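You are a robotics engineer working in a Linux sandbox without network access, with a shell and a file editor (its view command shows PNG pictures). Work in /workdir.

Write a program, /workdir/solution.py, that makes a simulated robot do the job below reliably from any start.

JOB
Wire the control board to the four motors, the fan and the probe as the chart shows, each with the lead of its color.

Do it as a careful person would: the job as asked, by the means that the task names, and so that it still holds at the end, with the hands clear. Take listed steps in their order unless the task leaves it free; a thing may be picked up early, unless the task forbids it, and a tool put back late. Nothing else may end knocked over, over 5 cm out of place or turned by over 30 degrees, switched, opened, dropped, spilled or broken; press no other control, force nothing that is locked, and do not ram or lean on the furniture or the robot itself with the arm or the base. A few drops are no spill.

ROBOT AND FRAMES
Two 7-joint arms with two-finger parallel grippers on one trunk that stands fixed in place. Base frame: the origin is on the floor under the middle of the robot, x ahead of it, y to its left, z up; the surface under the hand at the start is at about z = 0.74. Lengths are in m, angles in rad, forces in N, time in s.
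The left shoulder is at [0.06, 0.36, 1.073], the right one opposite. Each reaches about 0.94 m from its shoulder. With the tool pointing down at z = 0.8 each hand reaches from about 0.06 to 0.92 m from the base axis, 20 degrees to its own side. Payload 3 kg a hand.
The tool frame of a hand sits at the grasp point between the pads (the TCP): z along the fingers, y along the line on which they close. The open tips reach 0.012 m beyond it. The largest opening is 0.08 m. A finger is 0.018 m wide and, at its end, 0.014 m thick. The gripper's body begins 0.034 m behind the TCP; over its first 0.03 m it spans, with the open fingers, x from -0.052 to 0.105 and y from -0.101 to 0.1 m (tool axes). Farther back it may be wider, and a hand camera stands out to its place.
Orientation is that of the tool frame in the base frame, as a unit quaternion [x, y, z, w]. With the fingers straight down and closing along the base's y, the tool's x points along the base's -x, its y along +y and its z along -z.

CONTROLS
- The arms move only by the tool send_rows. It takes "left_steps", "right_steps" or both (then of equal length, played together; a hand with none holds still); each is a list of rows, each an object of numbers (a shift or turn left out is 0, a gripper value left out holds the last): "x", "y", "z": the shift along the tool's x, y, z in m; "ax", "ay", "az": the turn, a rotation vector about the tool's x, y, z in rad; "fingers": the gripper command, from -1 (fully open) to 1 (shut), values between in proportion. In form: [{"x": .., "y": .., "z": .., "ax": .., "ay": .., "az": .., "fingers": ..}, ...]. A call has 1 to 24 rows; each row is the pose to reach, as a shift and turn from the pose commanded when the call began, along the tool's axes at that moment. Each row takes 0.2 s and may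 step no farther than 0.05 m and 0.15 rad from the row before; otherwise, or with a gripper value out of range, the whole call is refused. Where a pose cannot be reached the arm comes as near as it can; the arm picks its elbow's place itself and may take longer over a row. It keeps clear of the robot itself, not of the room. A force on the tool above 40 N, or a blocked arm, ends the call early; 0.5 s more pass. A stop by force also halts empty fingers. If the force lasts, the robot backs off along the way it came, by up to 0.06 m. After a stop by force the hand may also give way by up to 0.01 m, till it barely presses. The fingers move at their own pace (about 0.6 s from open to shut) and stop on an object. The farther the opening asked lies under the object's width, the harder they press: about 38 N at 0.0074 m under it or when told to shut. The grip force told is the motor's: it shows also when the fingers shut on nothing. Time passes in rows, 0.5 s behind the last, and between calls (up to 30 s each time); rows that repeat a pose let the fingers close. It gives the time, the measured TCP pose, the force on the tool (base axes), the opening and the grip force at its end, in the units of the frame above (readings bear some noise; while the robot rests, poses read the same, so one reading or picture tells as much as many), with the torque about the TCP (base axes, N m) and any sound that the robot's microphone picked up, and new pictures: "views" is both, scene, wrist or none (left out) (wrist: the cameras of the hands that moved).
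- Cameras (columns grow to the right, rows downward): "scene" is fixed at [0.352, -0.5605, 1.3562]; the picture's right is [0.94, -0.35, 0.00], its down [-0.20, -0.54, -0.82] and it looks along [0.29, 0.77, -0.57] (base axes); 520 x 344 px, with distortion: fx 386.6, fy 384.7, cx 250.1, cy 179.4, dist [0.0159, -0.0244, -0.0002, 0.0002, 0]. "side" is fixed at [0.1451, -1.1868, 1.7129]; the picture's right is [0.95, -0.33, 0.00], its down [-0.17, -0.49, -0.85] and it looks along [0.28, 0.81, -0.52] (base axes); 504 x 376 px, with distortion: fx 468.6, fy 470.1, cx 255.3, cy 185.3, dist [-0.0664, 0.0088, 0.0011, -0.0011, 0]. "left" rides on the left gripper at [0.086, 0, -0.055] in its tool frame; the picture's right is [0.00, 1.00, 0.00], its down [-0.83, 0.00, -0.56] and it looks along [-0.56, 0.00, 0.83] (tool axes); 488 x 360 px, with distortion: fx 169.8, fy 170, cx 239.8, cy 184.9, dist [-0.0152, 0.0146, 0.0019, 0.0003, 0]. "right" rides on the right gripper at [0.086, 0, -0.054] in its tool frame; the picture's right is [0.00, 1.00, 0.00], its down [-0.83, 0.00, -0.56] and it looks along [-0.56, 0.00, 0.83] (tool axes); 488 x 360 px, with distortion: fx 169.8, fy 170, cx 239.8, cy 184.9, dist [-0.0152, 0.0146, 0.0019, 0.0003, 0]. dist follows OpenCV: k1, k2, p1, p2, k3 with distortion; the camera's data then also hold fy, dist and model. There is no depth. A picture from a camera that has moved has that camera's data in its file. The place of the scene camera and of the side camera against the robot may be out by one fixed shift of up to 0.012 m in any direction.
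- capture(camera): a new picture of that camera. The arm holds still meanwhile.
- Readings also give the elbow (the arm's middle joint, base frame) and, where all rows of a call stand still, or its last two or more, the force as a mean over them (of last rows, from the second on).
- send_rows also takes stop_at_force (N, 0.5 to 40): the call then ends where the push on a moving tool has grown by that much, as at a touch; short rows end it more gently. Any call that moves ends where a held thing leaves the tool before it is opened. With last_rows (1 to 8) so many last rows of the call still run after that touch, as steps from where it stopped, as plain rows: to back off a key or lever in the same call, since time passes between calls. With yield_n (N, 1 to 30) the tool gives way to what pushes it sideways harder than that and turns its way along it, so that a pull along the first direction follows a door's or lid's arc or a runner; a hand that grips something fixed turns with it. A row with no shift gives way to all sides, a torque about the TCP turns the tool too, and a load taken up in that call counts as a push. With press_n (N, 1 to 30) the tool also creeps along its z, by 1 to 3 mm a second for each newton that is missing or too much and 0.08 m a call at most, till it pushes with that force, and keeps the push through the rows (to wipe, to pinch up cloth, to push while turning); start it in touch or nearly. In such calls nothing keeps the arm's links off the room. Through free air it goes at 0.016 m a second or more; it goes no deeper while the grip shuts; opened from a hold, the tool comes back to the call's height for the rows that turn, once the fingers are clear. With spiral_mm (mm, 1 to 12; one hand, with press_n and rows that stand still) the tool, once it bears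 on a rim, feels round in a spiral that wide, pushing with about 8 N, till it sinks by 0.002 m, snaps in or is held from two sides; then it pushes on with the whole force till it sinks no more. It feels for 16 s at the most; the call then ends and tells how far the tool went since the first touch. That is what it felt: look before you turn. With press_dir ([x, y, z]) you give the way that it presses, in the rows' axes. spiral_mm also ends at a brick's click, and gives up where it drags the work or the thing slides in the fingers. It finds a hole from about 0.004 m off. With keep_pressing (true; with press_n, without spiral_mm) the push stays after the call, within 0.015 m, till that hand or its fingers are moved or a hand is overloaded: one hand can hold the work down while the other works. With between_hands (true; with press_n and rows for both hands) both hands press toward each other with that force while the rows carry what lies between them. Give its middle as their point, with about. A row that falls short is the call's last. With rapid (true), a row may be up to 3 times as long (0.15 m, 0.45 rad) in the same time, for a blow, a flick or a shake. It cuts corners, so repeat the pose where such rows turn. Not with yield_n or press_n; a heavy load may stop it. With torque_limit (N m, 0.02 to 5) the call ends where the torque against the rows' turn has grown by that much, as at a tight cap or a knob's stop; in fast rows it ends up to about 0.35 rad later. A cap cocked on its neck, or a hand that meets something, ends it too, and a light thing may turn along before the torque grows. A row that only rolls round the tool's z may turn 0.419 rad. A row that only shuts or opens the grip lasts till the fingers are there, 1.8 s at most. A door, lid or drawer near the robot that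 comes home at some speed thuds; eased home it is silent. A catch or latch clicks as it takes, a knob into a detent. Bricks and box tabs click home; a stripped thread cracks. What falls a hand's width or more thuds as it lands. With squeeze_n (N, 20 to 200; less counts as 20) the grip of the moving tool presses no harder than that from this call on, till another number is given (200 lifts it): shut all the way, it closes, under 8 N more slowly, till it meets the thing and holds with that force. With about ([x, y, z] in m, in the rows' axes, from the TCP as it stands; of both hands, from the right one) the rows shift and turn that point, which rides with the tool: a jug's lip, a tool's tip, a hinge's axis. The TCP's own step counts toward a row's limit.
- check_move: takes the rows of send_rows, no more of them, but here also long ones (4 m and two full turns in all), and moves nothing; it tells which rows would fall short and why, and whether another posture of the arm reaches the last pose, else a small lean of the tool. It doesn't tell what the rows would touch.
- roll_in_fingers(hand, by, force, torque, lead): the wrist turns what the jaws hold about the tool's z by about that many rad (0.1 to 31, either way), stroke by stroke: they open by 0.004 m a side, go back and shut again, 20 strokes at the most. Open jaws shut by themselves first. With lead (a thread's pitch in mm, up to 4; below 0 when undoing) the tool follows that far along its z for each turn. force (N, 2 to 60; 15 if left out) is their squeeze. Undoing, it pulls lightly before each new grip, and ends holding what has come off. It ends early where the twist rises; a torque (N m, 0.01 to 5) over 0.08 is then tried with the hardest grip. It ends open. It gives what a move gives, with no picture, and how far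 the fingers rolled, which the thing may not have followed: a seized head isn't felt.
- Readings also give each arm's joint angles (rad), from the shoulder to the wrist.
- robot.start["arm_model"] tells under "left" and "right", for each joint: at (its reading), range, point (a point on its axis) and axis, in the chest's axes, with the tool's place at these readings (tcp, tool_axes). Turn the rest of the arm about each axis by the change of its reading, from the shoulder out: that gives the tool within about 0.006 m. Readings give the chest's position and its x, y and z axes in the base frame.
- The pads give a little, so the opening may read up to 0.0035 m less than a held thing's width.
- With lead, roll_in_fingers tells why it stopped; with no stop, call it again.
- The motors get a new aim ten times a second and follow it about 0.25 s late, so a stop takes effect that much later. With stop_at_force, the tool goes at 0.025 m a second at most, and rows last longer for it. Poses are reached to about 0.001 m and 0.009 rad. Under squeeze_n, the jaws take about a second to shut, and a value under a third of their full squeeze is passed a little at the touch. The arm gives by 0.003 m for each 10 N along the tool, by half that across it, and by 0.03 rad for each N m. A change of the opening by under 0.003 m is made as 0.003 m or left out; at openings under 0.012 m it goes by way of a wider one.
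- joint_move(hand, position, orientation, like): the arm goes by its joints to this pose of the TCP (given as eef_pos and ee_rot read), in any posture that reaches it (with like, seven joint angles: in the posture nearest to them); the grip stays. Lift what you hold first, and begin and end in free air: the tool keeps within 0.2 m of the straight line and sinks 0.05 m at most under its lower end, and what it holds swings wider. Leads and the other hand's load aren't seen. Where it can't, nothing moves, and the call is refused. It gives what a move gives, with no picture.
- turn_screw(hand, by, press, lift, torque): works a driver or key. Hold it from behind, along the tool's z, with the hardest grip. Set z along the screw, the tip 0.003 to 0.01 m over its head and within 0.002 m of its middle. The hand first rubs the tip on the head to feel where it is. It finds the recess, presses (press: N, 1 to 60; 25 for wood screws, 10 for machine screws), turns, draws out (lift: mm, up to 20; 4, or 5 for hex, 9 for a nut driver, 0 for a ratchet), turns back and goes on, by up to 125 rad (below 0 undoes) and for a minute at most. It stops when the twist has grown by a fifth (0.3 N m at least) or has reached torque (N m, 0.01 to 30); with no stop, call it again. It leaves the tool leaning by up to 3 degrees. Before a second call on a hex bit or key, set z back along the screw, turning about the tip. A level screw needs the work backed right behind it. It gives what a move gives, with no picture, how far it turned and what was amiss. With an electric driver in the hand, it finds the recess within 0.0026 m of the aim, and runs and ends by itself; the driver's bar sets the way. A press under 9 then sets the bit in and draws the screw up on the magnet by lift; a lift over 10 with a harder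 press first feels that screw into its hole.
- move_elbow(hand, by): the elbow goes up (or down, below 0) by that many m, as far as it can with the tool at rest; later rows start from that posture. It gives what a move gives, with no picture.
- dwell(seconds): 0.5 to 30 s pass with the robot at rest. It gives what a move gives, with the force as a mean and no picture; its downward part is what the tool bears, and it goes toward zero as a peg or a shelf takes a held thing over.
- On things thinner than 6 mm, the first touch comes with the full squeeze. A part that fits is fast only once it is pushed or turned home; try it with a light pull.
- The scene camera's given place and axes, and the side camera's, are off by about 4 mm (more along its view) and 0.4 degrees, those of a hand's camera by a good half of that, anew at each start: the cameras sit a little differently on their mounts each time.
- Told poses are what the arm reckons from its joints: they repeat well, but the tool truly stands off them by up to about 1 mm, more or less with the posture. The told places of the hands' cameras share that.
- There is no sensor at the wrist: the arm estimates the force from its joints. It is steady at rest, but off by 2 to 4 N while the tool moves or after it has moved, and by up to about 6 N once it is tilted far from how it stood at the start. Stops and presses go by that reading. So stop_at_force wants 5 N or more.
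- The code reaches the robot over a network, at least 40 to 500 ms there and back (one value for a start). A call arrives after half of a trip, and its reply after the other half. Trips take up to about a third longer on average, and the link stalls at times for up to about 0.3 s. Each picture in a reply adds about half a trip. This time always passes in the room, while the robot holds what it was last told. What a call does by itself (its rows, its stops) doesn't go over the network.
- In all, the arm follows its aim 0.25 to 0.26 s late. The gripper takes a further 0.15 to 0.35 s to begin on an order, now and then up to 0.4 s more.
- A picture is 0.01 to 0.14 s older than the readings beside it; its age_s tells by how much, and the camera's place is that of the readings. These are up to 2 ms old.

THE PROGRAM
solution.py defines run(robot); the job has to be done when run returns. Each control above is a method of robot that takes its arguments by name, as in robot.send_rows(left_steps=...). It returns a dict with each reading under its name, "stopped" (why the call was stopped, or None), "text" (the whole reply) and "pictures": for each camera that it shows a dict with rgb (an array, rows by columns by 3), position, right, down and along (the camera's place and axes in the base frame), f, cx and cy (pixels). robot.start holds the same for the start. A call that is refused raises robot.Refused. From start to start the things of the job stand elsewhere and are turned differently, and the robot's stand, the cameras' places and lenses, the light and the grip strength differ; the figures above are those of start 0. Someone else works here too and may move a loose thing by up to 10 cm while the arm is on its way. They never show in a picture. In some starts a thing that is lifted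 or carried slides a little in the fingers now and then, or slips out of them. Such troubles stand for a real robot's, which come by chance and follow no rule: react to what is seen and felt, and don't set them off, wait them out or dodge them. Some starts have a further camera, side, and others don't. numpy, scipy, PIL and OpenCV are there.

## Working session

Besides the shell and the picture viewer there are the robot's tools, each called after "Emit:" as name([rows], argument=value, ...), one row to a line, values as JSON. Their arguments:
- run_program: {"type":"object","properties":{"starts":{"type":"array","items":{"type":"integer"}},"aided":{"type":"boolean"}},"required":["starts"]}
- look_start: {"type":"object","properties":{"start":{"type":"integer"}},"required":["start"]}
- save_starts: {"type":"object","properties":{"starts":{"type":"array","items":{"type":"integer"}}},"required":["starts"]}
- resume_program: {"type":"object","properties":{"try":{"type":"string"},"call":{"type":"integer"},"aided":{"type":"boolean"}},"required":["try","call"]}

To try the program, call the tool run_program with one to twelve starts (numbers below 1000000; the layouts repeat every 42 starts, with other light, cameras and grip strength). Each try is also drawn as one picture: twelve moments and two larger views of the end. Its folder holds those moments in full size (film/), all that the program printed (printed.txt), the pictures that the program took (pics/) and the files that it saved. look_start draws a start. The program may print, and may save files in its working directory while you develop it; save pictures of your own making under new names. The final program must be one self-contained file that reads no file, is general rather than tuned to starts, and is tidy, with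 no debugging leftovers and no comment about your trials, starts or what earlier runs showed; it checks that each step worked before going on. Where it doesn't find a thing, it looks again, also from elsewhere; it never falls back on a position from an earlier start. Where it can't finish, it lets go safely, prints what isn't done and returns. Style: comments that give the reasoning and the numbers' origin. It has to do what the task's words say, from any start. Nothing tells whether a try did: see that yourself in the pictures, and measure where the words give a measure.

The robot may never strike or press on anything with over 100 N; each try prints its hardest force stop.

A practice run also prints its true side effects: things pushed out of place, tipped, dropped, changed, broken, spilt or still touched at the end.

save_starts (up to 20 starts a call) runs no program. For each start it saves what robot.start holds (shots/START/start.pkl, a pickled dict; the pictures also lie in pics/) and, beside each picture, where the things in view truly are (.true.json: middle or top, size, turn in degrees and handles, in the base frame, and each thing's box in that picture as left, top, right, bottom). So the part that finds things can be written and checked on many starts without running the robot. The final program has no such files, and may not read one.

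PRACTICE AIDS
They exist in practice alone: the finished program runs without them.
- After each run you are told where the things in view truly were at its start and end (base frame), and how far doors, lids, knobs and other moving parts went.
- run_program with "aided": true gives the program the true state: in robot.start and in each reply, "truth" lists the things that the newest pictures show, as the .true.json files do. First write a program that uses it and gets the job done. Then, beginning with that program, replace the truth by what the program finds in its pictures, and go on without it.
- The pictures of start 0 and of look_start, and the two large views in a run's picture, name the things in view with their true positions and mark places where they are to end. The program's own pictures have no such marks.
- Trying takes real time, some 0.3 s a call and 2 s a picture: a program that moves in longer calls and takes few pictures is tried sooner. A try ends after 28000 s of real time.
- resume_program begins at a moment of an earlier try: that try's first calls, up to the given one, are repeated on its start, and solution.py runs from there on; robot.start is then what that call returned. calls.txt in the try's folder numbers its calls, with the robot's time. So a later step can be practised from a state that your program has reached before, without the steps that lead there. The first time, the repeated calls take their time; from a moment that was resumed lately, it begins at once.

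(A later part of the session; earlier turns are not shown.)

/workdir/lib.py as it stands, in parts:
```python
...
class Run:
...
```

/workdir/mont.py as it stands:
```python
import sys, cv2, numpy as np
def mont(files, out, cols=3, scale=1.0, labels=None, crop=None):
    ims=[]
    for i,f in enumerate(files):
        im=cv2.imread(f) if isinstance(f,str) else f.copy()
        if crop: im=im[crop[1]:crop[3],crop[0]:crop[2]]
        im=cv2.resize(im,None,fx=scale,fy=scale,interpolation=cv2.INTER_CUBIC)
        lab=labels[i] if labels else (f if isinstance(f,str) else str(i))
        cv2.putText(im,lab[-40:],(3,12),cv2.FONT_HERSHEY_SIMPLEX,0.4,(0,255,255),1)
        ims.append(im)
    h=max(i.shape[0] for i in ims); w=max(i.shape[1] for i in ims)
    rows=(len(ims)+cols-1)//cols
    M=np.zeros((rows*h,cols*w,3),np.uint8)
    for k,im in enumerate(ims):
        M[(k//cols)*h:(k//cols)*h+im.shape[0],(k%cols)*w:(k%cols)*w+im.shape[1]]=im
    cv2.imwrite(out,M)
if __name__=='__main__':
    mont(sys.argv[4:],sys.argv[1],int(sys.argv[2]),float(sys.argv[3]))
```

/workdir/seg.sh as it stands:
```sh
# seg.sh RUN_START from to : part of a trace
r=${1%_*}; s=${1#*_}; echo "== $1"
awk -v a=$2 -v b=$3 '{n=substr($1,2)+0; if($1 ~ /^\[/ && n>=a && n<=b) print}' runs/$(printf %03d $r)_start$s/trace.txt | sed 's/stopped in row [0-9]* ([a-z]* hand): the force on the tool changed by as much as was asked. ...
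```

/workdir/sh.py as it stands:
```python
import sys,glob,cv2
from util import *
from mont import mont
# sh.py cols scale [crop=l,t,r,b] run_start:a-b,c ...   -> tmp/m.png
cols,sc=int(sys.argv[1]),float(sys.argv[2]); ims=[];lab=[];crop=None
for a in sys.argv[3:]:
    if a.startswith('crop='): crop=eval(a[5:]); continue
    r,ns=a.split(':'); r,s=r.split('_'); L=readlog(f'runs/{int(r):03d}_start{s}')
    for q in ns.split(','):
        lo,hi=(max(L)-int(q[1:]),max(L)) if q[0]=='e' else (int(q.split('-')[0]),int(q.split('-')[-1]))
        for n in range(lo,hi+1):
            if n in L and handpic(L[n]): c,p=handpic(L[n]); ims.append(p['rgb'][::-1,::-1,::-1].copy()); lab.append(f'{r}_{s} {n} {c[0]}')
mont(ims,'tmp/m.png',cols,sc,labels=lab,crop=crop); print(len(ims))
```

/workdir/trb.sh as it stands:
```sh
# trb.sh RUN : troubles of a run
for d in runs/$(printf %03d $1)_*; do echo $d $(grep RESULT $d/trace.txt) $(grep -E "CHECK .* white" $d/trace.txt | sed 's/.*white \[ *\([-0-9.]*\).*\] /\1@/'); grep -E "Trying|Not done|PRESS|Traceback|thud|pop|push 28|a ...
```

Emit:
run_program(starts=[115,149,163,216,308,372,4203,8409,12617,21020,42028,500000])

```text
start 115: the program ran to its end; ended at 586 s after 244 calls; force stops 0; side effects: none; picture: runs/022_start115/film.png
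truly, at the start (base frame, m): red lead middle [0.497, 0.356, 0.743]; red plug middle [0.625, 0.334, 0.747], turned -87.0 degrees; red plug middle [0.622, 0.393, 0.747], turned -87.0 degrees; yellow lead middle [0.568, 0.561, 0.743]; yellow plug middle [0.682, 0.498, 0.747], turned -106.0 degrees; yellow plug middle [0.698, 0.555, 0.747], turned -106.0 degrees; green lead middle [0.553, 0.268, 0.743]; green plug middle [0.655, 0.221, 0.747], turned -123.0 degrees; green plug middle [0.688, 0.272, 0.747], turned -123.0 degrees; blue lead middle [0.556, 0.089, 0.743]; blue plug middle [0.661, 0.131, 0.747], turned -60.0 degrees; blue plug middle [0.691, 0.079, 0.747], turned -60.0 degrees; orange lead middle [0.602, -0.294, 0.743]; orange plug middle [0.691, -0.2, 0.747], turned -57.0 degrees; orange plug middle [0.724, -0.25, 0.747], turned -57.0 degrees; white lead middle [0.491, 0.085, 0.743]
truly, at the end (base frame, m): red lead middle [0.632, 0.377, 0.752]; red plug middle [0.749, 0.27, 0.769], turned -90.0 degrees; red plug middle [0.749, 0.495, 0.77], turned -89.0 degrees; yellow lead middle [0.627, 0.327, 0.754]; yellow plug middle [0.749, 0.234, 0.77], turned -90.0 degrees; yellow plug middle [0.749, 0.425, 0.77], turned -90.0 degrees; green lead middle [0.633, 0.246, 0.751]; green plug middle [0.749, 0.198, 0.77], turned -90.0 degrees; green plug middle [0.749, 0.355, 0.77], turned -90.0 degrees; blue lead middle [0.634, 0.115, 0.754]; blue plug middle [0.749, 0.162, 0.77], turned -90.0 degrees; blue plug middle [0.749, 0.005, 0.77], turned -90.0 degrees; orange lead middle [0.627, 0.033, 0.755]; orange plug middle [0.749, 0.126, 0.77], turned -90.0 degrees; orange plug middle [0.749, -0.065, 0.77], turned -90.0 degrees; white lead middle [0.632, -0.017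, 0.752]

start 149: the program ran to its end; ended at 543 s after 217 calls; force stops 0; side effects: none; picture: runs/022_start149/film.png
truly, at the start (base frame, m): red lead middle [0.528, 0.329, 0.743]; red plug middle [0.656, 0.305, 0.747], turned -87.0 degrees; red plug middle [0.653, 0.365, 0.747], turned -87.0 degrees; yellow lead middle [0.632, 0.546, 0.743]; yellow plug middle [0.759, 0.515, 0.747], turned -90.0 degrees; yellow plug middle [0.759, 0.575, 0.747], turned -90.0 degrees; green lead middle [0.579, 0.127, 0.743]; green plug middle [0.712, 0.133, 0.747], turned -65.0 degrees; green plug middle [0.687, 0.187, 0.747], turned -65.0 degrees; blue lead middle [0.596, 0.019, 0.744]; blue plug middle [0.723, 0.052, 0.747], turned -93.0 degrees; blue plug middle [0.72, -0.008, 0.747], turned -93.0 degrees; orange lead middle [0.505, -0.099, 0.743]; orange plug middle [0.635, -0.093, 0.747], turned -100.0 degrees; orange plug middle [0.624, -0.152, 0.747], turned -100.0 degrees; white lead middle [0.488, 0.031, 0.743]
truly, at the end (base frame, m): red lead middle [0.632, 0.331, 0.752]; red plug middle [0.749, 0.22, 0.77], turned -90.0 degrees; red plug middle [0.749, 0.445, 0.77], turned -90.0 degrees; yellow lead middle [0.627, 0.277, 0.754]; yellow plug middle [0.749, 0.184, 0.77], turned -90.0 degrees; yellow plug middle [0.749, 0.375, 0.77], turned -90.0 degrees; green lead middle [0.626, 0.236, 0.753]; green plug middle [0.749, 0.148, 0.77], turned -90.0 degrees; green plug middle [0.749, 0.305, 0.77], turned -90.0 degrees; blue lead middle [0.628, 0.015, 0.752]; blue plug middle [0.749, 0.112, 0.77], turned -90.0 degrees; blue plug middle [0.749, -0.045, 0.77], turned -90.0 degrees; orange lead middle [0.627, -0.027, 0.754]; orange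 plug middle [0.749, 0.076, 0.77], turned -90.0 degrees; orange plug middle [0.749, -0.115, 0.77], turned -90.0 degrees; white lead middle [0.636, -0.05, 0.754]

start 163: the program ran to its end; ended at 551 s after 231 calls; force stops 0; side effects: none; picture: runs/022_start163/film.png
truly, at the start (base frame, m): red lead middle [0.542, 0.421, 0.745]; red plug middle [0.641, 0.335, 0.747], turned -114.0 degrees; red plug middle [0.666, 0.39, 0.747], turned -114.0 degrees; yellow lead middle [0.459, 0.437, 0.742]; yellow plug middle [0.588, 0.426, 0.747], turned -82.0 degrees; yellow plug middle [0.579, 0.485, 0.747], turned -82.0 degrees; green lead middle [0.561, 0.249, 0.743]; green plug middle [0.659, 0.163, 0.747], turned -118.0 degrees; green plug middle [0.687, 0.216, 0.747], turned -118.0 degrees; blue lead middle [0.569, 0.085, 0.743]; blue plug middle [0.696, 0.06, 0.747], turned -114.0 degrees; blue plug middle [0.671, 0.005, 0.747], turned -114.0 degrees; orange lead middle [0.502, -0.178, 0.743]; orange plug middle [0.631, -0.192, 0.747], turned -109.0 degrees; orange plug middle [0.611, -0.248, 0.747], turned -109.0 degrees; white lead middle [0.58, -0.114, 0.743]
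truly, at the end (base frame, m): red lead middle [0.636, 0.315, 0.754]; red plug middle [0.749, 0.22, 0.77], turned -90.0 degrees; red plug middle [0.749, 0.445, 0.77], turned -90.0 degrees; yellow lead middle [0.627, 0.29, 0.755]; yellow plug middle [0.749, 0.184, 0.77], turned -90.0 degrees; yellow plug middle [0.749, 0.375, 0.77], turned -90.0 degrees; green lead middle [0.625, 0.223, 0.751]; green plug middle [0.749, 0.148, 0.77], turned -90.0 degrees; green plug middle [0.749, 0.305, 0.769], turned -90.0 degrees; blue lead middle [0.626, 0.03, 0.752]; blue plug middle [0.749, 0.112, 0.77], turned -90.0 degrees; blue plug middle [0.749, -0.045, 0.77], turned -90.0 degrees; orange lead middle [0.627, -0.017, 0.754]; orange plug middle [0.749, 0.076, 0.77], turned -90.0 degrees; orange plug middle [0.749, -0.115, 0.77], turned -90.0 degrees; white lead middle [0.634, -0.055, 0.754]

start 216: the program ran to its end; ended at 699 s after 278 calls; force stops 0; side effects: none; picture: runs/022_start216/film.png
truly, at the start (base frame, m): red lead middle [0.541, 0.509, 0.745]; red plug middle [0.645, 0.428, 0.747], turned -118.0 degrees; red plug middle [0.664, 0.48, 0.747], turned -120.0 degrees; yellow lead middle [0.545, 0.512, 0.744]; yellow plug middle [0.678, 0.534, 0.747], turned -69.0 degrees; yellow plug middle [0.647, 0.585, 0.747], turned -66.0 degrees; green lead middle [0.575, 0.369, 0.744]; green plug middle [0.698, 0.327, 0.747], turned -95.0 degrees; green plug middle [0.704, 0.387, 0.747], turned -95.0 degrees; blue lead middle [0.579, 0.31, 0.743]; blue plug middle [0.702, 0.268, 0.747], turned -122.0 degrees; blue plug middle [0.67, 0.218, 0.747], turned -122.0 degrees; orange lead middle [0.599, -0.162, 0.743]; orange plug middle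 [0.727, -0.136, 0.747], turned -92.0 degrees; orange plug middle [0.725, -0.196, 0.747], turned -92.0 degrees; white lead middle [0.576, -0.026, 0.743]
truly, at the end (base frame, m): red lead middle [0.635, 0.422, 0.754]; red plug middle [0.749, 0.32, 0.77], turned -90.0 degrees; red plug middle [0.749, 0.545, 0.769], turned -91.0 degrees; yellow lead middle [0.629, 0.392, 0.753]; yellow plug middle [0.749, 0.284, 0.77], turned -91.0 degrees; yellow plug middle [0.749, 0.475, 0.77], turned -90.0 degrees; green lead middle [0.631, 0.302, 0.753]; green plug middle [0.749, 0.248, 0.77], turned -90.0 degrees; green plug middle [0.749, 0.405, 0.77], turned -90.0 degrees; blue lead middle [0.626, 0.143, 0.753]; blue plug middle [0.749, 0.212, 0.77], turned -90.0 degrees; blue plug middle [0.749, 0.055, 0.77], turned -90.0 degrees; orange lead middle [0.627, 0.083, 0.755]; orange plug middle [0.749, 0.176, 0.77], turned -90.0 degrees; orange plug middle [0.749, -0.015, 0.77], turned -90.0 degrees; white lead middle [0.631, 0.031, 0.752]

start 308: the program ran to its end; ended at 535 s after 210 calls; force stops 0; side effects: none; picture: runs/022_start308/film.png
truly, at the start (base frame, m): red lead middle [0.535, 0.284, 0.744]; red plug middle [0.657, 0.33, 0.747], turned -58.0 degrees; red plug middle [0.623, 0.379, 0.747], turned -57.0 degrees; yellow lead middle [0.468, 0.464, 0.742]; yellow plug middle [0.596, 0.487, 0.747], turned -66.0 degrees; yellow plug middle [0.572, 0.542, 0.747], turned -66.0 degrees; green lead middle [0.504, 0.204, 0.743]; green plug middle [0.628, 0.168, 0.747], turned -93.0 degrees; green plug middle [0.632, 0.227, 0.747], turned -91.0 degrees; blue lead middle [0.554, 0.035, 0.743]; blue plug middle [0.665, 0.102, 0.747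], turned -72.0 degrees; blue plug middle [0.683, 0.045, 0.747], turned -72.0 degrees; orange lead middle [0.484, -0.115, 0.743]; orange plug middle [0.611, -0.129, 0.747], turned -107.0 degrees; orange plug middle [0.595, -0.185, 0.747], turned -110.0 degrees; white lead middle [0.491, -0.035, 0.745]
truly, at the end (base frame, m): red lead middle [0.631, 0.38, 0.753]; red plug middle [0.749, 0.27, 0.77], turned -90.0 degrees; yellow lead middle [0.627, 0.326, 0.755]; yellow plug middle [0.749, 0.234, 0.77], turned -90.0 degrees; green lead middle [0.626, 0.28, 0.752]; green plug middle [0.749, 0.198, 0.77], turned -90.0 degrees; green plug middle [0.749, 0.355, 0.77], turned -90.0 degrees; blue lead middle [0.626, 0.079, 0.752]; blue plug middle [0.749, 0.162, 0.77], turned -90.0 degrees; blue plug middle [0.749, 0.005, 0.77], turned -90.0 degrees; orange lead middle [0.628, 0.019, 0.754]; orange plug middle [0.749, 0.126, 0.77], turned -90.0 degrees; orange plug middle [0.749, -0.065, 0.77], turned -90.0 degrees; white lead middle [0.634, -0.006, 0.753]; white plug middle [0.749, 0.09, 0.77], turned -90.0 degrees; white plug middle [0.749, -0.135, 0.77], turned -90.0 degrees

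start 372: the program ran to its end; ended at 795 s after 319 calls; force stops 0; side effects: none; picture: runs/022_start372/film.png
truly, at the start (base frame, m): red lead middle [0.539, 0.266, 0.743]; red plug middle [0.662, 0.303, 0.747], turned -62.0 degrees; red plug middle [0.636, 0.356, 0.747], turned -59.0 degrees; yellow lead middle [0.57, 0.532, 0.743]; yellow plug middle [0.691, 0.484, 0.747], turned -98.0 degrees; yellow plug middle [0.7, 0.543, 0.747], turned -98.0 degrees; green lead middle [0.615, 0.191, 0.744]; green plug middle [0.734, 0.14, 0.747], turned -101.0 degrees; green plug middle [0.745, 0.198, 0.747], turned -96.0 degrees; blue lead middle [0.636, 0.066, 0.743]; blue plug middle [0.765, 0.075, 0.747], turned -99.0 degrees; blue plug middle [0.755, 0.015, 0.747], turned -99.0 degrees; orange lead middle [0.607, -0.206, 0.743]; orange plug middle [0.73, -0.165, 0.747], turned -85.0 degrees; orange plug middle [0.735, -0.225, 0.747], turned -85.0 degrees; white lead middle [0.514, -0.075, 0.742]
truly, at the end (base frame, m): red lead middle [0.681, 0.342, 0.751]; red plug middle [0.799, 0.221, 0.77], turned -93.0 degrees; red plug middle [0.799, 0.445, 0.77], turned -89.0 degrees; yellow lead middle [0.677, 0.276, 0.755]; yellow plug middle [0.799, 0.184, 0.77], turned -90.0 degrees; yellow plug middle [0.799, 0.375, 0.77], turned -90.0 degrees; green lead middle [0.675, 0.222, 0.752]; green plug middle [0.799, 0.148, 0.77], turned -90.0 degrees; green plug middle [0.799, 0.305, 0.769], turned -90.0 degrees; blue lead middle [0.676, 0.037, 0.752]; blue plug middle [0.799, 0.112, 0.77], turned -90.0 degrees; blue plug middle [0.799, -0.045, 0.77], turned -90.0 degrees; orange lead middle [0.679, -0.035, 0.754]; orange plug middle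 [0.799, 0.076, 0.77], turned -90.0 degrees; orange plug middle [0.799, -0.115, 0.77], turned -90.0 degrees; white lead middle [0.689, -0.05, 0.753]

start 4203: the program ran to its end; ended at 735 s after 316 calls; force stops 0; side effects: none; picture: runs/022_start4203/film.png
truly, at the start (base frame, m): red lead middle [0.564, 0.417, 0.743]; red plug middle [0.686, 0.415, 0.747], turned -77.0 degrees; red plug middle [0.687, 0.474, 0.747], turned -77.0 degrees; yellow lead middle [0.576, 0.601, 0.743]; yellow plug middle [0.68, 0.523, 0.747], turned -113.0 degrees; yellow plug middle [0.704, 0.578, 0.747], turned -113.0 degrees; green lead middle [0.559, 0.311, 0.744]; green plug middle [0.674, 0.247, 0.747], turned -107.0 degrees; green plug middle [0.688, 0.306, 0.747], turned -107.0 degrees; blue lead middle [0.574, 0.102, 0.745]; blue plug middle [0.675, 0.186, 0.747], turned -67.0 degrees; blue plug middle [0.698, 0.132, 0.747], turned -66.0 degrees; orange lead middle [0.551, -0.046, 0.743]; orange plug middle [0.674, -0.086, 0.747], turned -121.0 degrees; orange plug middle [0.643, -0.137, 0.747], turned -121.0 degrees; white lead middle [0.587, 0.066, 0.743]
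truly, at the end (base frame, m): red lead middle [0.631, 0.423, 0.753]; red plug middle [0.749, 0.32, 0.77], turned -90.0 degrees; red plug middle [0.749, 0.545, 0.77], turned -89.0 degrees; yellow lead middle [0.63, 0.399, 0.755]; yellow plug middle [0.749, 0.284, 0.77], turned -90.0 degrees; yellow plug middle [0.749, 0.475, 0.77], turned -90.0 degrees; green lead middle [0.626, 0.326, 0.751]; green plug middle [0.749, 0.248, 0.77], turned -90.0 degrees; green plug middle [0.749, 0.405, 0.77], turned -90.0 degrees; blue lead middle [0.626, 0.137, 0.751]; blue plug middle [0.749, 0.212, 0.77], turned -90.0 degrees; blue plug middle [0.749, 0.055, 0.77], turned -90.0 degrees; orange lead middle [0.628, 0.067, 0.755]; orange plug middle [0.749, 0.176, 0.77], turned -90.0 degrees; orange plug middle [0.749, -0.015, 0.77], turned -90.0 degrees; white lead middle [0.634, 0.045, 0.756]

start 8409: the program ran to its end; ended at 668 s after 276 calls; force stops 0; side effects: none; picture: runs/022_start8409/film.png
truly, at the start (base frame, m): red lead middle [0.49, 0.415, 0.743]; red plug middle [0.593, 0.327, 0.747], turned -122.0 degrees; red plug middle [0.61, 0.385, 0.747], turned -118.0 degrees; yellow lead middle [0.58, 0.469, 0.743]; yellow plug middle [0.703, 0.413, 0.747], turned -84.0 degrees; yellow plug middle [0.696, 0.473, 0.747], turned -84.0 degrees; green lead middle [0.578, 0.32, 0.743]; green plug middle [0.672, 0.232, 0.747], turned -120.0 degrees; green plug middle [0.702, 0.284, 0.747], turned -120.0 degrees; blue lead middle [0.564, 0.088, 0.744]; blue plug middle [0.68, 0.145, 0.747], turned -77.0 degrees; blue plug middle [0.694, 0.087, 0.747], turned -77.0 degrees; orange lead middle [0.562, -0.157, 0.743]; orange plug middle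 [0.68, -0.104, 0.747], turned -79.0 degrees; orange plug middle [0.692, -0.163, 0.747], turned -79.0 degrees; white lead middle [0.505, 0.016, 0.743]
truly, at the end (base frame, m): red lead middle [0.631, 0.376, 0.755]; red plug middle [0.749, 0.27, 0.77], turned -90.0 degrees; red plug middle [0.749, 0.495, 0.77], turned -89.0 degrees; yellow lead middle [0.63, 0.349, 0.754]; yellow plug middle [0.749, 0.234, 0.77], turned -90.0 degrees; yellow plug middle [0.749, 0.425, 0.77], turned -90.0 degrees; green lead middle [0.626, 0.274, 0.752]; green plug middle [0.749, 0.198, 0.77], turned -90.0 degrees; green plug middle [0.749, 0.355, 0.77], turned -90.0 degrees; blue lead middle [0.626, 0.092, 0.752]; blue plug middle [0.749, 0.162, 0.77], turned -90.0 degrees; blue plug middle [0.749, 0.005, 0.77], turned -90.0 degrees; orange lead middle [0.631, 0.008, 0.754]; orange plug middle [0.749, 0.126, 0.769], turned -89.0 degrees; orange plug middle [0.749, -0.065, 0.77], turned -90.0 degrees; white lead middle [0.632, -0.015, 0.751]

start 12617: the program ran to its end; ended at 559 s after 232 calls; force stops 0; side effects: none; picture: runs/022_start12617/film.png
truly, at the start (base frame, m): red lead middle [0.586, 0.304, 0.743]; red plug middle [0.713, 0.332, 0.747], turned -67.0 degrees; red plug middle [0.686, 0.385, 0.747], turned -63.0 degrees; yellow lead middle [0.495, 0.593, 0.743]; yellow plug middle [0.582, 0.498, 0.747], turned -124.0 degrees; yellow plug middle [0.616, 0.547, 0.747], turned -124.0 degrees; green lead middle [0.564, 0.185, 0.743]; green plug middle [0.692, 0.199, 0.747], turned -75.0 degrees; green plug middle [0.679, 0.236, 0.747], turned -77.0 degrees; blue lead middle [0.577, 0.058, 0.747]; blue plug middle [0.69, 0.124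, 0.747], turned -74.0 degrees; blue plug middle [0.707, 0.067, 0.747], turned -74.0 degrees; orange lead middle [0.519, -0.08, 0.744]; orange plug middle [0.645, -0.113, 0.747], turned -118.0 degrees; orange plug middle [0.617, -0.166, 0.747], turned -117.0 degrees; white lead middle [0.475, -0.03, 0.743]
truly, at the end (base frame, m): red lead middle [0.631, 0.381, 0.752]; red plug middle [0.749, 0.27, 0.77], turned -90.0 degrees; red plug middle [0.749, 0.495, 0.77], turned -90.0 degrees; yellow lead middle [0.627, 0.326, 0.755]; yellow plug middle [0.749, 0.234, 0.77], turned -90.0 degrees; yellow plug middle [0.749, 0.425, 0.77], turned -90.0 degrees; green lead middle [0.625, 0.273, 0.753]; green plug middle [0.749, 0.198, 0.77], turned -90.0 degrees; green plug middle [0.749, 0.355, 0.77], turned -90.0 degrees; blue lead middle [0.624, 0.084, 0.754]; blue plug middle [0.749, 0.162, 0.77], turned -90.0 degrees; blue plug middle [0.749, 0.005, 0.77], turned -90.0 degrees; orange lead middle [0.627, 0.032, 0.755]; orange plug middle [0.749, 0.126, 0.77], turned -90.0 degrees; orange plug middle [0.749, -0.065, 0.77], turned -90.0 degrees; white lead middle [0.631, -0.016, 0.754]

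start 21020: the program ran to its end; ended at 521 s after 214 calls; force stops 0; side effects: none; picture: runs/022_start21020/film.png
truly, at the start (base frame, m): red lead middle [0.551, 0.376, 0.743]; red plug middle [0.68, 0.379, 0.747], turned -76.0 degrees; red plug middle [0.666, 0.437, 0.747], turned -76.0 degrees; yellow lead middle [0.587, 0.49, 0.743]; yellow plug middle [0.716, 0.493, 0.747], turned -75.0 degrees; yellow plug middle [0.701, 0.551, 0.747], turned -75.0 degrees; green lead middle [0.557, 0.259, 0.743]; green plug middle [0.69, 0.265, 0.747], turned -71.0 degrees; green plug middle [0.67, 0.322, 0.747], turned -71.0 degrees; blue lead middle [0.495, 0.13, 0.744]; blue plug middle [0.581, 0.212, 0.747], turned -63.0 degrees; blue plug middle [0.635, 0.161, 0.747], turned -71.0 degrees; orange lead middle [0.513, -0.161, 0.743]; orange plug middle [0.594, -0.06, 0.747], turned -52.0 degrees; orange plug middle [0.631, -0.107, 0.747], turned -52.0 degrees; white lead middle [0.5, 0.106, 0.745]
truly, at the end (base frame, m): red lead middle [0.632, 0.42, 0.753]; red plug middle [0.749, 0.32, 0.77], turned -90.0 degrees; red plug middle [0.749, 0.545, 0.77], turned -90.0 degrees; yellow lead middle [0.628, 0.387, 0.755]; yellow plug middle [0.749, 0.284, 0.77], turned -90.0 degrees; yellow plug middle [0.749, 0.475, 0.77], turned -90.0 degrees; green lead middle [0.625, 0.336, 0.753]; green plug middle [0.749, 0.248, 0.77], turned -90.0 degrees; green plug middle [0.749, 0.405, 0.77], turned -90.0 degrees; blue lead middle [0.627, 0.123, 0.753]; blue plug middle [0.749, 0.212, 0.77], turned -90.0 degrees; blue plug middle [0.749, 0.055, 0.77], turned -90.0 degrees; orange lead middle [0.627, 0.084, 0.754]; orange plug middle [0.749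, 0.176, 0.77], turned -90.0 degrees; orange plug middle [0.749, -0.015, 0.77], turned -90.0 degrees; white lead middle [0.654, 0.013, 0.756]

start 42028: the program ran to its end; ended at 522 s after 214 calls; force stops 0; side effects: none; picture: runs/022_start42028/film.png
truly, at the start (base frame, m): red lead middle [0.552, 0.339, 0.745]; red plug middle [0.689, 0.343, 0.747], turned -81.0 degrees; red plug middle [0.661, 0.392, 0.747], turned -75.0 degrees; yellow lead middle [0.468, 0.447, 0.742]; yellow plug middle [0.595, 0.42, 0.747], turned -88.0 degrees; yellow plug middle [0.594, 0.48, 0.747], turned -88.0 degrees; green lead middle [0.558, 0.275, 0.743]; green plug middle [0.675, 0.218, 0.747], turned -102.0 degrees; green plug middle [0.688, 0.276, 0.747], turned -102.0 degrees; blue lead middle [0.533, 0.124, 0.743]; blue plug middle [0.661, 0.104, 0.747], turned -112.0 degrees; blue plug middle [0.638, 0.048, 0.747], turned -112.0 degrees; orange lead middle [0.514, -0.286, 0.743]; orange plug middle [0.605, -0.193, 0.747], turned -58.0 degrees; orange plug middle [0.637, -0.244, 0.747], turned -58.0 degrees; white lead middle [0.572, -0.01, 0.743]
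truly, at the end (base frame, m): red lead middle [0.635, 0.314, 0.754]; red plug middle [0.749, 0.22, 0.77], turned -90.0 degrees; red plug middle [0.749, 0.445, 0.77], turned -90.0 degrees; yellow lead middle [0.627, 0.29, 0.754]; yellow plug middle [0.749, 0.184, 0.77], turned -90.0 degrees; yellow plug middle [0.749, 0.375, 0.77], turned -90.0 degrees; green lead middle [0.626, 0.23, 0.752]; green plug middle [0.749, 0.148, 0.77], turned -90.0 degrees; green plug middle [0.749, 0.305, 0.77], turned -90.0 degrees; blue lead middle [0.625, 0.038, 0.753]; blue plug middle [0.749, 0.112, 0.77], turned -90.0 degrees; blue plug middle [0.749, -0.045, 0.77], turned -90.0 degrees; orange lead middle [0.627, -0.017, 0.755]; orange plug middle [0.749, 0.076, 0.77], turned -90.0 degrees; orange plug middle [0.749, -0.115, 0.77], turned -90.0 degrees; white lead middle [0.631, -0.073, 0.752]

start 500000: the program ran to its end; ended at 614 s after 230 calls; force stops 0; side effects: none; picture: runs/022_start500000/film.png
truly, at the start (base frame, m): red lead middle [0.593, 0.384, 0.743]; red plug middle [0.692, 0.3, 0.747], turned -117.0 degrees; red plug middle [0.719, 0.353, 0.747], turned -117.0 degrees; yellow lead middle [0.48, 0.362, 0.743]; yellow plug middle [0.608, 0.353, 0.747], turned -80.0 degrees; yellow plug middle [0.601, 0.413, 0.747], turned -80.0 degrees; green lead middle [0.563, 0.203, 0.743]; green plug middle [0.651, 0.107, 0.747], turned -124.0 degrees; green plug middle [0.685, 0.157, 0.747], turned -124.0 degrees; blue lead middle [0.54, 0.074, 0.743]; blue plug middle [0.668, 0.054, 0.747], turned -112.0 degrees; blue plug middle [0.645, -0.002, 0.747], turned -112.0 degrees; orange lead middle [0.54, -0.302, 0.743]; orange plug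 middle [0.661, -0.263, 0.747], turned -90.0 degrees; orange plug middle [0.671, -0.325, 0.747], turned -86.0 degrees; white lead middle [0.572, -0.212, 0.744]
truly, at the end (base frame, m): red lead middle [0.631, 0.285, 0.753]; red plug middle [0.749, 0.17, 0.77], turned -90.0 degrees; red plug middle [0.749, 0.395, 0.77], turned -90.0 degrees; yellow lead middle [0.628, 0.226, 0.753]; yellow plug middle [0.749, 0.134, 0.77], turned -90.0 degrees; yellow plug middle [0.749, 0.325, 0.77], turned -90.0 degrees; green lead middle [0.626, 0.174, 0.752]; green plug middle [0.749, 0.098, 0.77], turned -90.0 degrees; green plug middle [0.749, 0.255, 0.77], turned -90.0 degrees; blue lead middle [0.626, -0.013, 0.752]; blue plug middle [0.749, 0.062, 0.77], turned -90.0 degrees; blue plug middle [0.749, -0.095, 0.77], turned -90.0 degrees; orange lead middle [0.631, -0.09, 0.754]; orange plug middle [0.749, 0.026, 0.77], turned -90.0 degrees; orange plug middle [0.749, -0.165, 0.77], turned -90.0 degrees; white lead middle [0.631, -0.115, 0.753]
```

```bash
cd /workdir; bash trb.sh 22 | cut -c1-260; grep CHECK runs/022_start308/trace.txt runs/022_start372/trace.txt | grep -E "red|yellow"
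```

```text
runs/022_start115 [244] RESULT 12 14 585.6 0.3@0.56 0.8@0.73
runs/022_start12617 [232] RESULT 12 13 559.4 0.4@0.72 0.@0.85
runs/022_start149 [217] RESULT 12 12 542.5 0.2@0.52 0.9@0.59
runs/022_start163 [231] RESULT 12 13 550.6 0.5@0.71 0.3@0.79
runs/022_start21020 [214] RESULT 12 12 520.6 -0.3@0.56 0.2@0.84
runs/022_start216 [278] RESULT 12 16 699.2 0.5@0.57 -0.3@0.83
[197] Trying again: another cord is caught between the fingers.
runs/022_start308 [210] RESULT 12 12 534.9 0.2@0.57 0.3@0.86
runs/022_start372 [319] RESULT 12 19 795.1 -1.2@0.58 -0.6@0.67
[66] Trying again: the fingers came down on something.
[170] Trying again: the fingers came down on something.
[210] Trying again: the fingers shut on nothing.
[307] PRESS -0.09 0.0078
runs/022_start42028 [214] RESULT 12 12 522.4 -0.4@0.64 -0.4@0.63
runs/022_start4203 [316] RESULT 12 19 734.6 0.2@0.6 0.3@0.83
[257] Trying again: the fingers shut on nothing.
[273] Trying again: another cord is caught between the fingers.
runs/022_start500000 [230] RESULT 12 13 613.5 0.5@0.72 0.4@0.8
runs/022_start8409 [276] RESULT 12 16 668.1 0.5@0.57 1.@0.78
[26] push 28 True [-5.1 -0.7  1.5]
runs/022_start308/trace.txt:[201] CHECK 0.24 yellow [ 0.6 -0.2 -0. ] 0.96
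runs/022_start308/trace.txt:[201] CHECK 0.32 red [ 0.8 -0.1 -0.1] 0.98
runs/022_start308/trace.txt:[204] CHECK 0.054 yellow [0.5 0.  0.1] 1.0
runs/022_start308/trace.txt:[204] CHECK 0.09 red [0.7 0.1 0. ] 1.0
runs/022_start372/trace.txt:[304] CHECK 0.24 yellow [ 0.6  0.1 -0.2] 0.96
runs/022_start372/trace.txt:[304] CHECK 0.32 red [ 1.2  0.3 -0.8] 0.96
runs/022_start372/trace.txt:[313] CHECK 0.054 yellow [0.7 0.2 0.1] 1.0
runs/022_start372/trace.txt:[313] CHECK 0.09 red [ 0.2  1.  -0.2] 0.99
```

View /workdir/runs/022_start308/film.png

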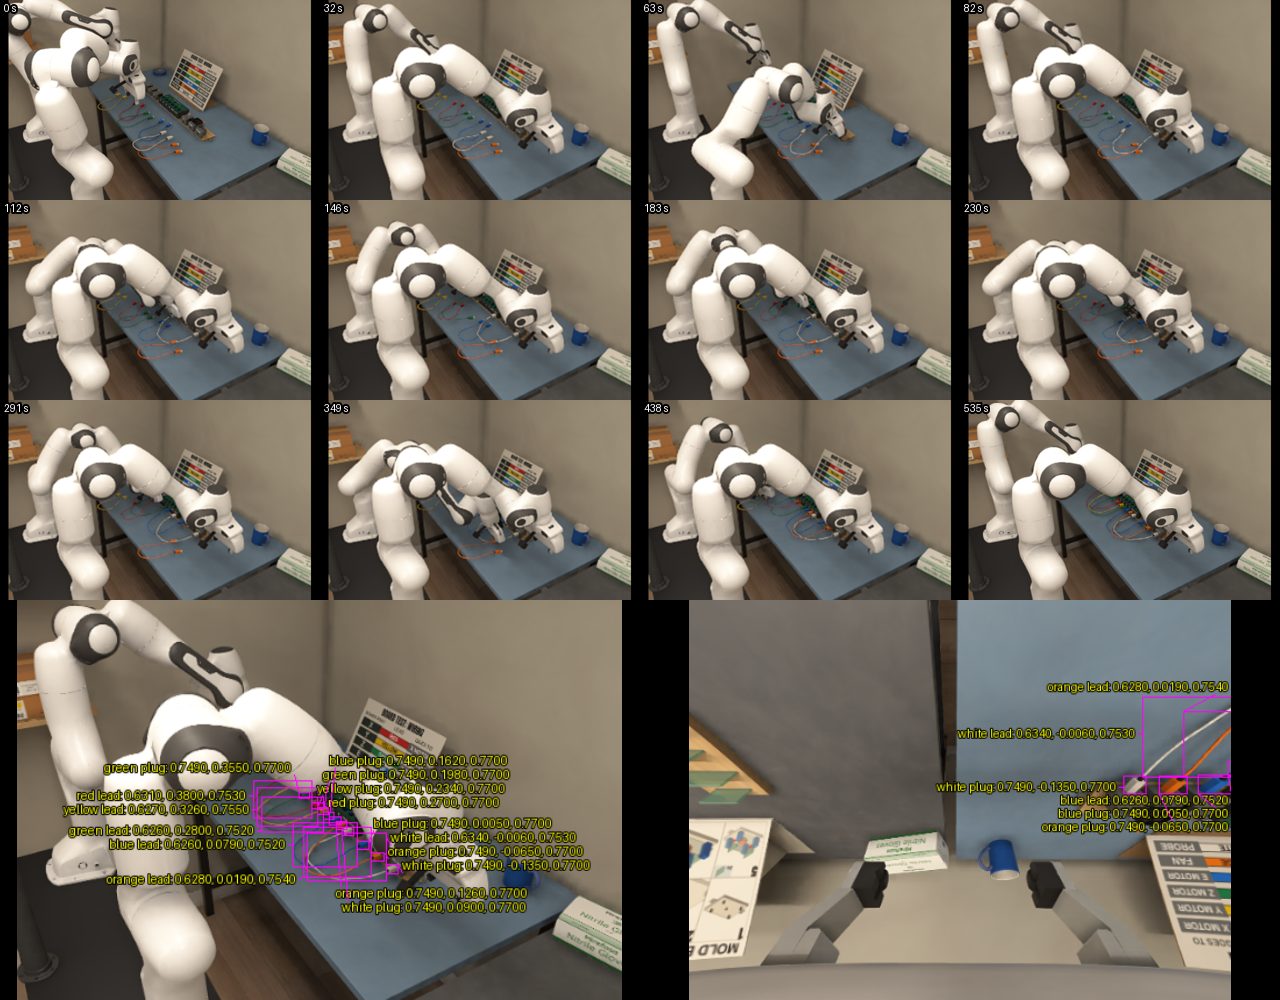

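```bash
cd /workdir && python sh.py 3 1.0 22_308:200,203,207 22_372:303,312,316; bash seg.sh 22_372 55 70 | cut -c1-200; bash seg.sh 22_372 160 215 | grep -v scan | cut -c1-200;  bash seg.sh 22_372 300 319 | grep -v scan | cut -c1-200
```

```text
4
== 22_372
[55] held [-0.1  0.3  0.6] [0.2 2.  0. ] 0.97 socket [0.  0.4 0. ] 0.81
[57]      left [-13.5   0.4  -0.2] [2.7, -1.6, -1.2] 0.0151 ["STOP
[57] push 16 False [ 6.5  0.4 -0.2]
[58]      left [-10.1  -0.1   0.3] [-4.0, 0.6, 3.6] 0.0151 ['heard: snap', "STOP
[58] push 30 True [ 9.9 -0.1  0.3]
[61] scan [('orange', -84, -297, 1, 84), ('orange', -80, -355, 4, 79), ('yellow', -122, 349, 15, 69), ('yellow', -112, 412, -5, 84), ('green', -57, 66, -34, 95), ('blue', -61, -114, -11, 76), ('blue',
[61] CONNECT green 0.17 left
[64] lying green [-56.7  67.  -23.6] [-35.6  -2.3   0.1] 0.92
[64] grip True 0.5 [28.6 12.7  0. ]
[66]      left [ 0.7  0.3 13.8] [-0.8, -1.1, 2.3] 0.0343 ["STOP
[66] Trying again: the fingers came down on something.
[69] scan [('orange', -80, -355, -4, 66), ('orange', -88, -295, -4, 65), ('yellow', -122, 349, 15, 69), ('yellow', -112, 412, -5, 84), ('green', -51, 67, -26, 93), ('blue', -58, -115, -11, 65), ('blue
[70] scan [('orange', -80, -355, -4, 66), ('orange', -88, -295, -4, 65), ('yellow', -122, 350, 3, 75), ('yellow', -112, 412, -5, 84), ('green', -51, 69, -30, 95), ('blue', -58, -114, -11, 79), ('blue'
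[70] CONNECT green 0.17 left
== 22_372
[160]      left [-15.8   0.3   0.4] [0.3, -1.2, -0.8] 0.0151 ["STOP
[160] push 16 False [4.2 0.3 0.4]
[161]      left [-10.7   0.7   0.5] [-5.2, 1.5, 1.2] 0.0151 ['heard: snap', "STOP
[161] push 30 True [9.3 0.7 0.5]
[165] CONNECT blue -0.17 right
[168] lying blue [ -57.5 -113.5  -23.2] [-9.2 -3.7  2.4] 0.83
[168] grip True 0.0 [ 0.  11.3  0. ]
[170]      right [ 1.2  0.3 13.7] [0.1, -0.8, 0.9] 0.023 ["STOP
[170] Trying again: the fingers came down on something.
[174] CONNECT blue -0.17 right
[177] lying blue [ -57.5 -113.7  -23.1] [-10.   -3.7  -0. ] 0.9
[177] grip False 2.0 [25.2  7.5  0. ]
[180] gap 0.0031
[180] put [-113.4 -139.6  -12. ] 8.1
[189] CONNECT blue -0.17 right
[192] lying blue [ -77.2 -136.3  -23. ] [-1.4 -2.7  0.2] 0.89
[192] grip True 0.0 [ 0.  12.3  0. ]
[195] gap 0.0151
[198] held [-0.5 -0.2  1. ] [ 0.1  0.7 -0.7] 1.0 socket [ 0.   0.2 -0.4] 0.88
[200]      right [-15.4  -0.    0.8] [1.6, -0.1, -1.4] 0.0151 ["STOP
[200] push 16 False [ 4.6 -0.   0.8]
[201]      right [-10.8  -0.    1.1] [-1.5, -0.9, 1.2] 0.0151 ['heard: snap', "STOP
[201] push 30 True [ 9.2 -0.   1.1]
[204] CONNECT orange -0.054 right
[207] lying orange [ -82.3 -295.7  -23.1] [ 3.3 -1.7 -1.9] 0.72
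[207] grip False 1.84 [-12.9   7.5   0. ]
[209]      right [1.  0.4 4.4] [1.1, -2.2, -0.6] 0.0144 ["STOP
[210] gap 0.0
[210] Trying again: the fingers shut on nothing.
[215] tuck left -0.27 [ 14.   27.4 -34.  220.6  33.3  43.8 -46.3] [ 0.5  0.4  0.4  2.  -1.  -2.5]
== 22_372
[304] CHECK 0.17 green [ 0.2  0.1 -0.5] 0.82
[304] CHECK 0.24 yellow [ 0.6  0.1 -0.2] 0.96
[304] CHECK 0.32 red [ 1.2  0.3 -0.8] 0.96
[307] CHECK -0.09 white [-1.2 -0.7 -0.6] 0.58
[307] PRESS -0.09 0.0078
[310] gap 0.0151
[311]      left [-11.1   0.2   0.7] [-0.9, 0.8, 2.0] 0.0151 ["STOP
[311] push 30 False [8.9 0.2 0.7]
[313] CHECK -0.054 orange [ 0.5 -0.2  0.1] 0.93
[313] CHECK -0.018 blue [0.3 0.1 0.2] 0.88
[313] CHECK 0.018 green [0.6 0.2 0.1] 0.96
[313] CHECK 0.054 yellow [0.7 0.2 0.1] 1.0
[313] CHECK 0.09 red [ 0.2  1.  -0.2] 0.99
[317] CHECK -0.32 white [-0.6  0.2 -0.3] 0.67
[317] CHECK -0.24 orange [ 0.5 -0.1 -0. ] 0.96
[317] CHECK -0.17 blue [ 0.4  0.  -0.3] 1.0
[319] RESULT 12 19 795.1
[319] All leads are plugged in.
```

View /workdir/tmp/m.png

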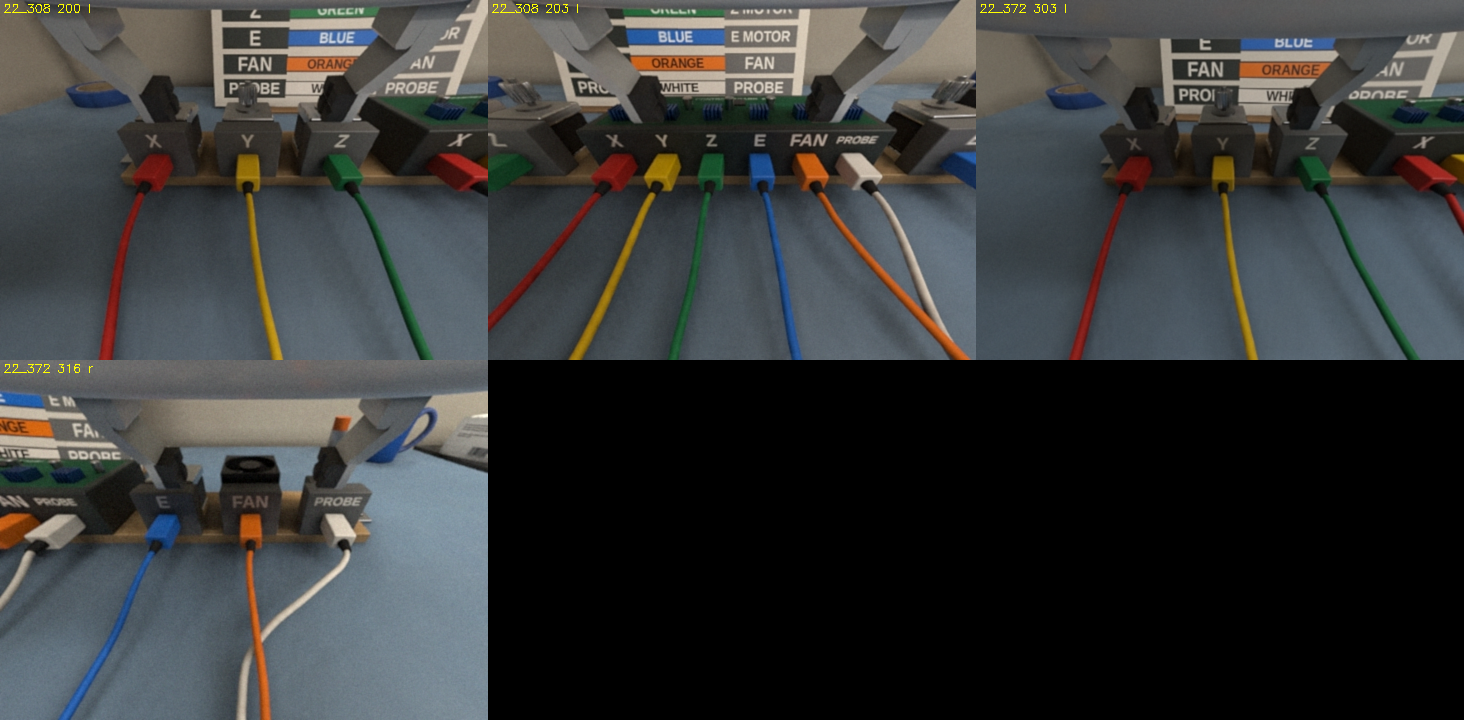

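```bash
cd /workdir && grep -E "^\[(66|170|209)\]" runs/022_start372/trace.txt | cut -c1-420; python sh.py 3 1.0 22_372:62-64,166-168; python - <<'E'
from lib import *
R=Run('22_372')
for n in (66,170): print(R.L[n]['text'][:900]); print()
E
```

```text
[66]      left [ 0.7  0.3 13.8] [-0.8, -1.1, 2.3] 0.0343 ["stopped in row 15 (left hand): the force on the tool changed by as much as was asked; the commanded pose now lies on the row's line, as far along as the tool got"]
[66] Trying again: the fingers came down on something.
[170]      right [ 1.2  0.3 13.7] [0.1, -0.8, 0.9] 0.023 ["stopped in row 15 (right hand): the force on the tool changed by as much as was asked; the commanded pose now lies on the row's line, as far along as the tool got"]
[170] Trying again: the fingers came down on something.
[209]      right [1.  0.4 4.4] [1.1, -2.2, -0.6] 0.0144 ["stopped in row 19 (right hand): the force on the tool changed by as much as was asked; the commanded pose now lies on the row's line, as far along as the tool got"]
6
time: 166.1
left_eef_pos: [0.7489, 0.1992, 0.7712]
left_ee_rot: [0.062, 0.992, -0.007, 0.114]
left_force: [-0.8, -1.1, 2.3]
left_ft_torque: [0.02, 0.2, 0.26]
left_finger_gap: 0.0343
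left_finger_force: 0.0
left_joint angles: [0.337, 0.843, -0.108, 1.7, 0.124, 0.377, 0.037]
left_elbow: [0.3371, 0.2732, 1.2221]
right_eef_pos: [0.5995, -0.4701, 0.9997]
right_ee_rot: [0.0, 0.991, -0.001, 0.131]
right_force: [1.6, -0.6, -3.0]
right_ft_torque: [0.18, -0.1, 0.14]
right_finger_gap: 0.0799
right_finger_force: 0.1
right_joint angles: [0.059, 0.0, -0.267, 2.351, 0.101, 0.536, -0.288]
right_elbow: [0.141, -0.3772, 1.3891]
left joints allow a turn about the tool's z of: [4.363, -2.443]
chest position: [-0.0001, 0.0001, 1.0731]
chest axes: [[1.0, 0.0, 0.0002], [0.0, 1.0, 0.0], [-0.0002, 0.0, 1.0]]
stopped in row 15 (left hand): the force on the tool changed by as much as was asked; the commanded pose n

time: 428.5
left_eef_pos: [0.5991, 0.4685, 0.9978]
left_ee_rot: [0.0, 0.991, -0.003, 0.134]
left_force: [0.9, -1.3, 1.2]
left_ft_torque: [0.07, 0.14, 0.18]
left_finger_gap: 0.0799
left_finger_force: 0.0
left_joint angles: [0.353, 0.0, -0.557, 2.358, 0.12, 0.525, -0.304]
left_elbow: [0.1411, 0.377, 1.389]
right_eef_pos: [0.7481, 0.0172, 0.7717]
right_ee_rot: [0.08, 0.991, -0.002, 0.104]
right_force: [0.1, -0.8, 0.9]
right_ft_torque: [0.22, -0.16, 0.02]
right_finger_gap: 0.023
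right_finger_force: 0.2
right_joint angles: [0.6, 1.091, -0.119, 1.192, -0.031, 0.698, 0.737]
right_elbow: [0.328, -0.188, 1.1461]
right joints allow a turn about the tool's z of: [1.571, -4.712]
chest position: [-0.0001, -0.0, 1.0731]
chest axes: [[1.0, 0.0, 0.0002], [0.0, 1.0, 0.0001], [-0.0002, -0.0001, 1.0]]
stopped in row 15 (right hand): the force on the tool changed by as much as was asked; the commanded pose 
```

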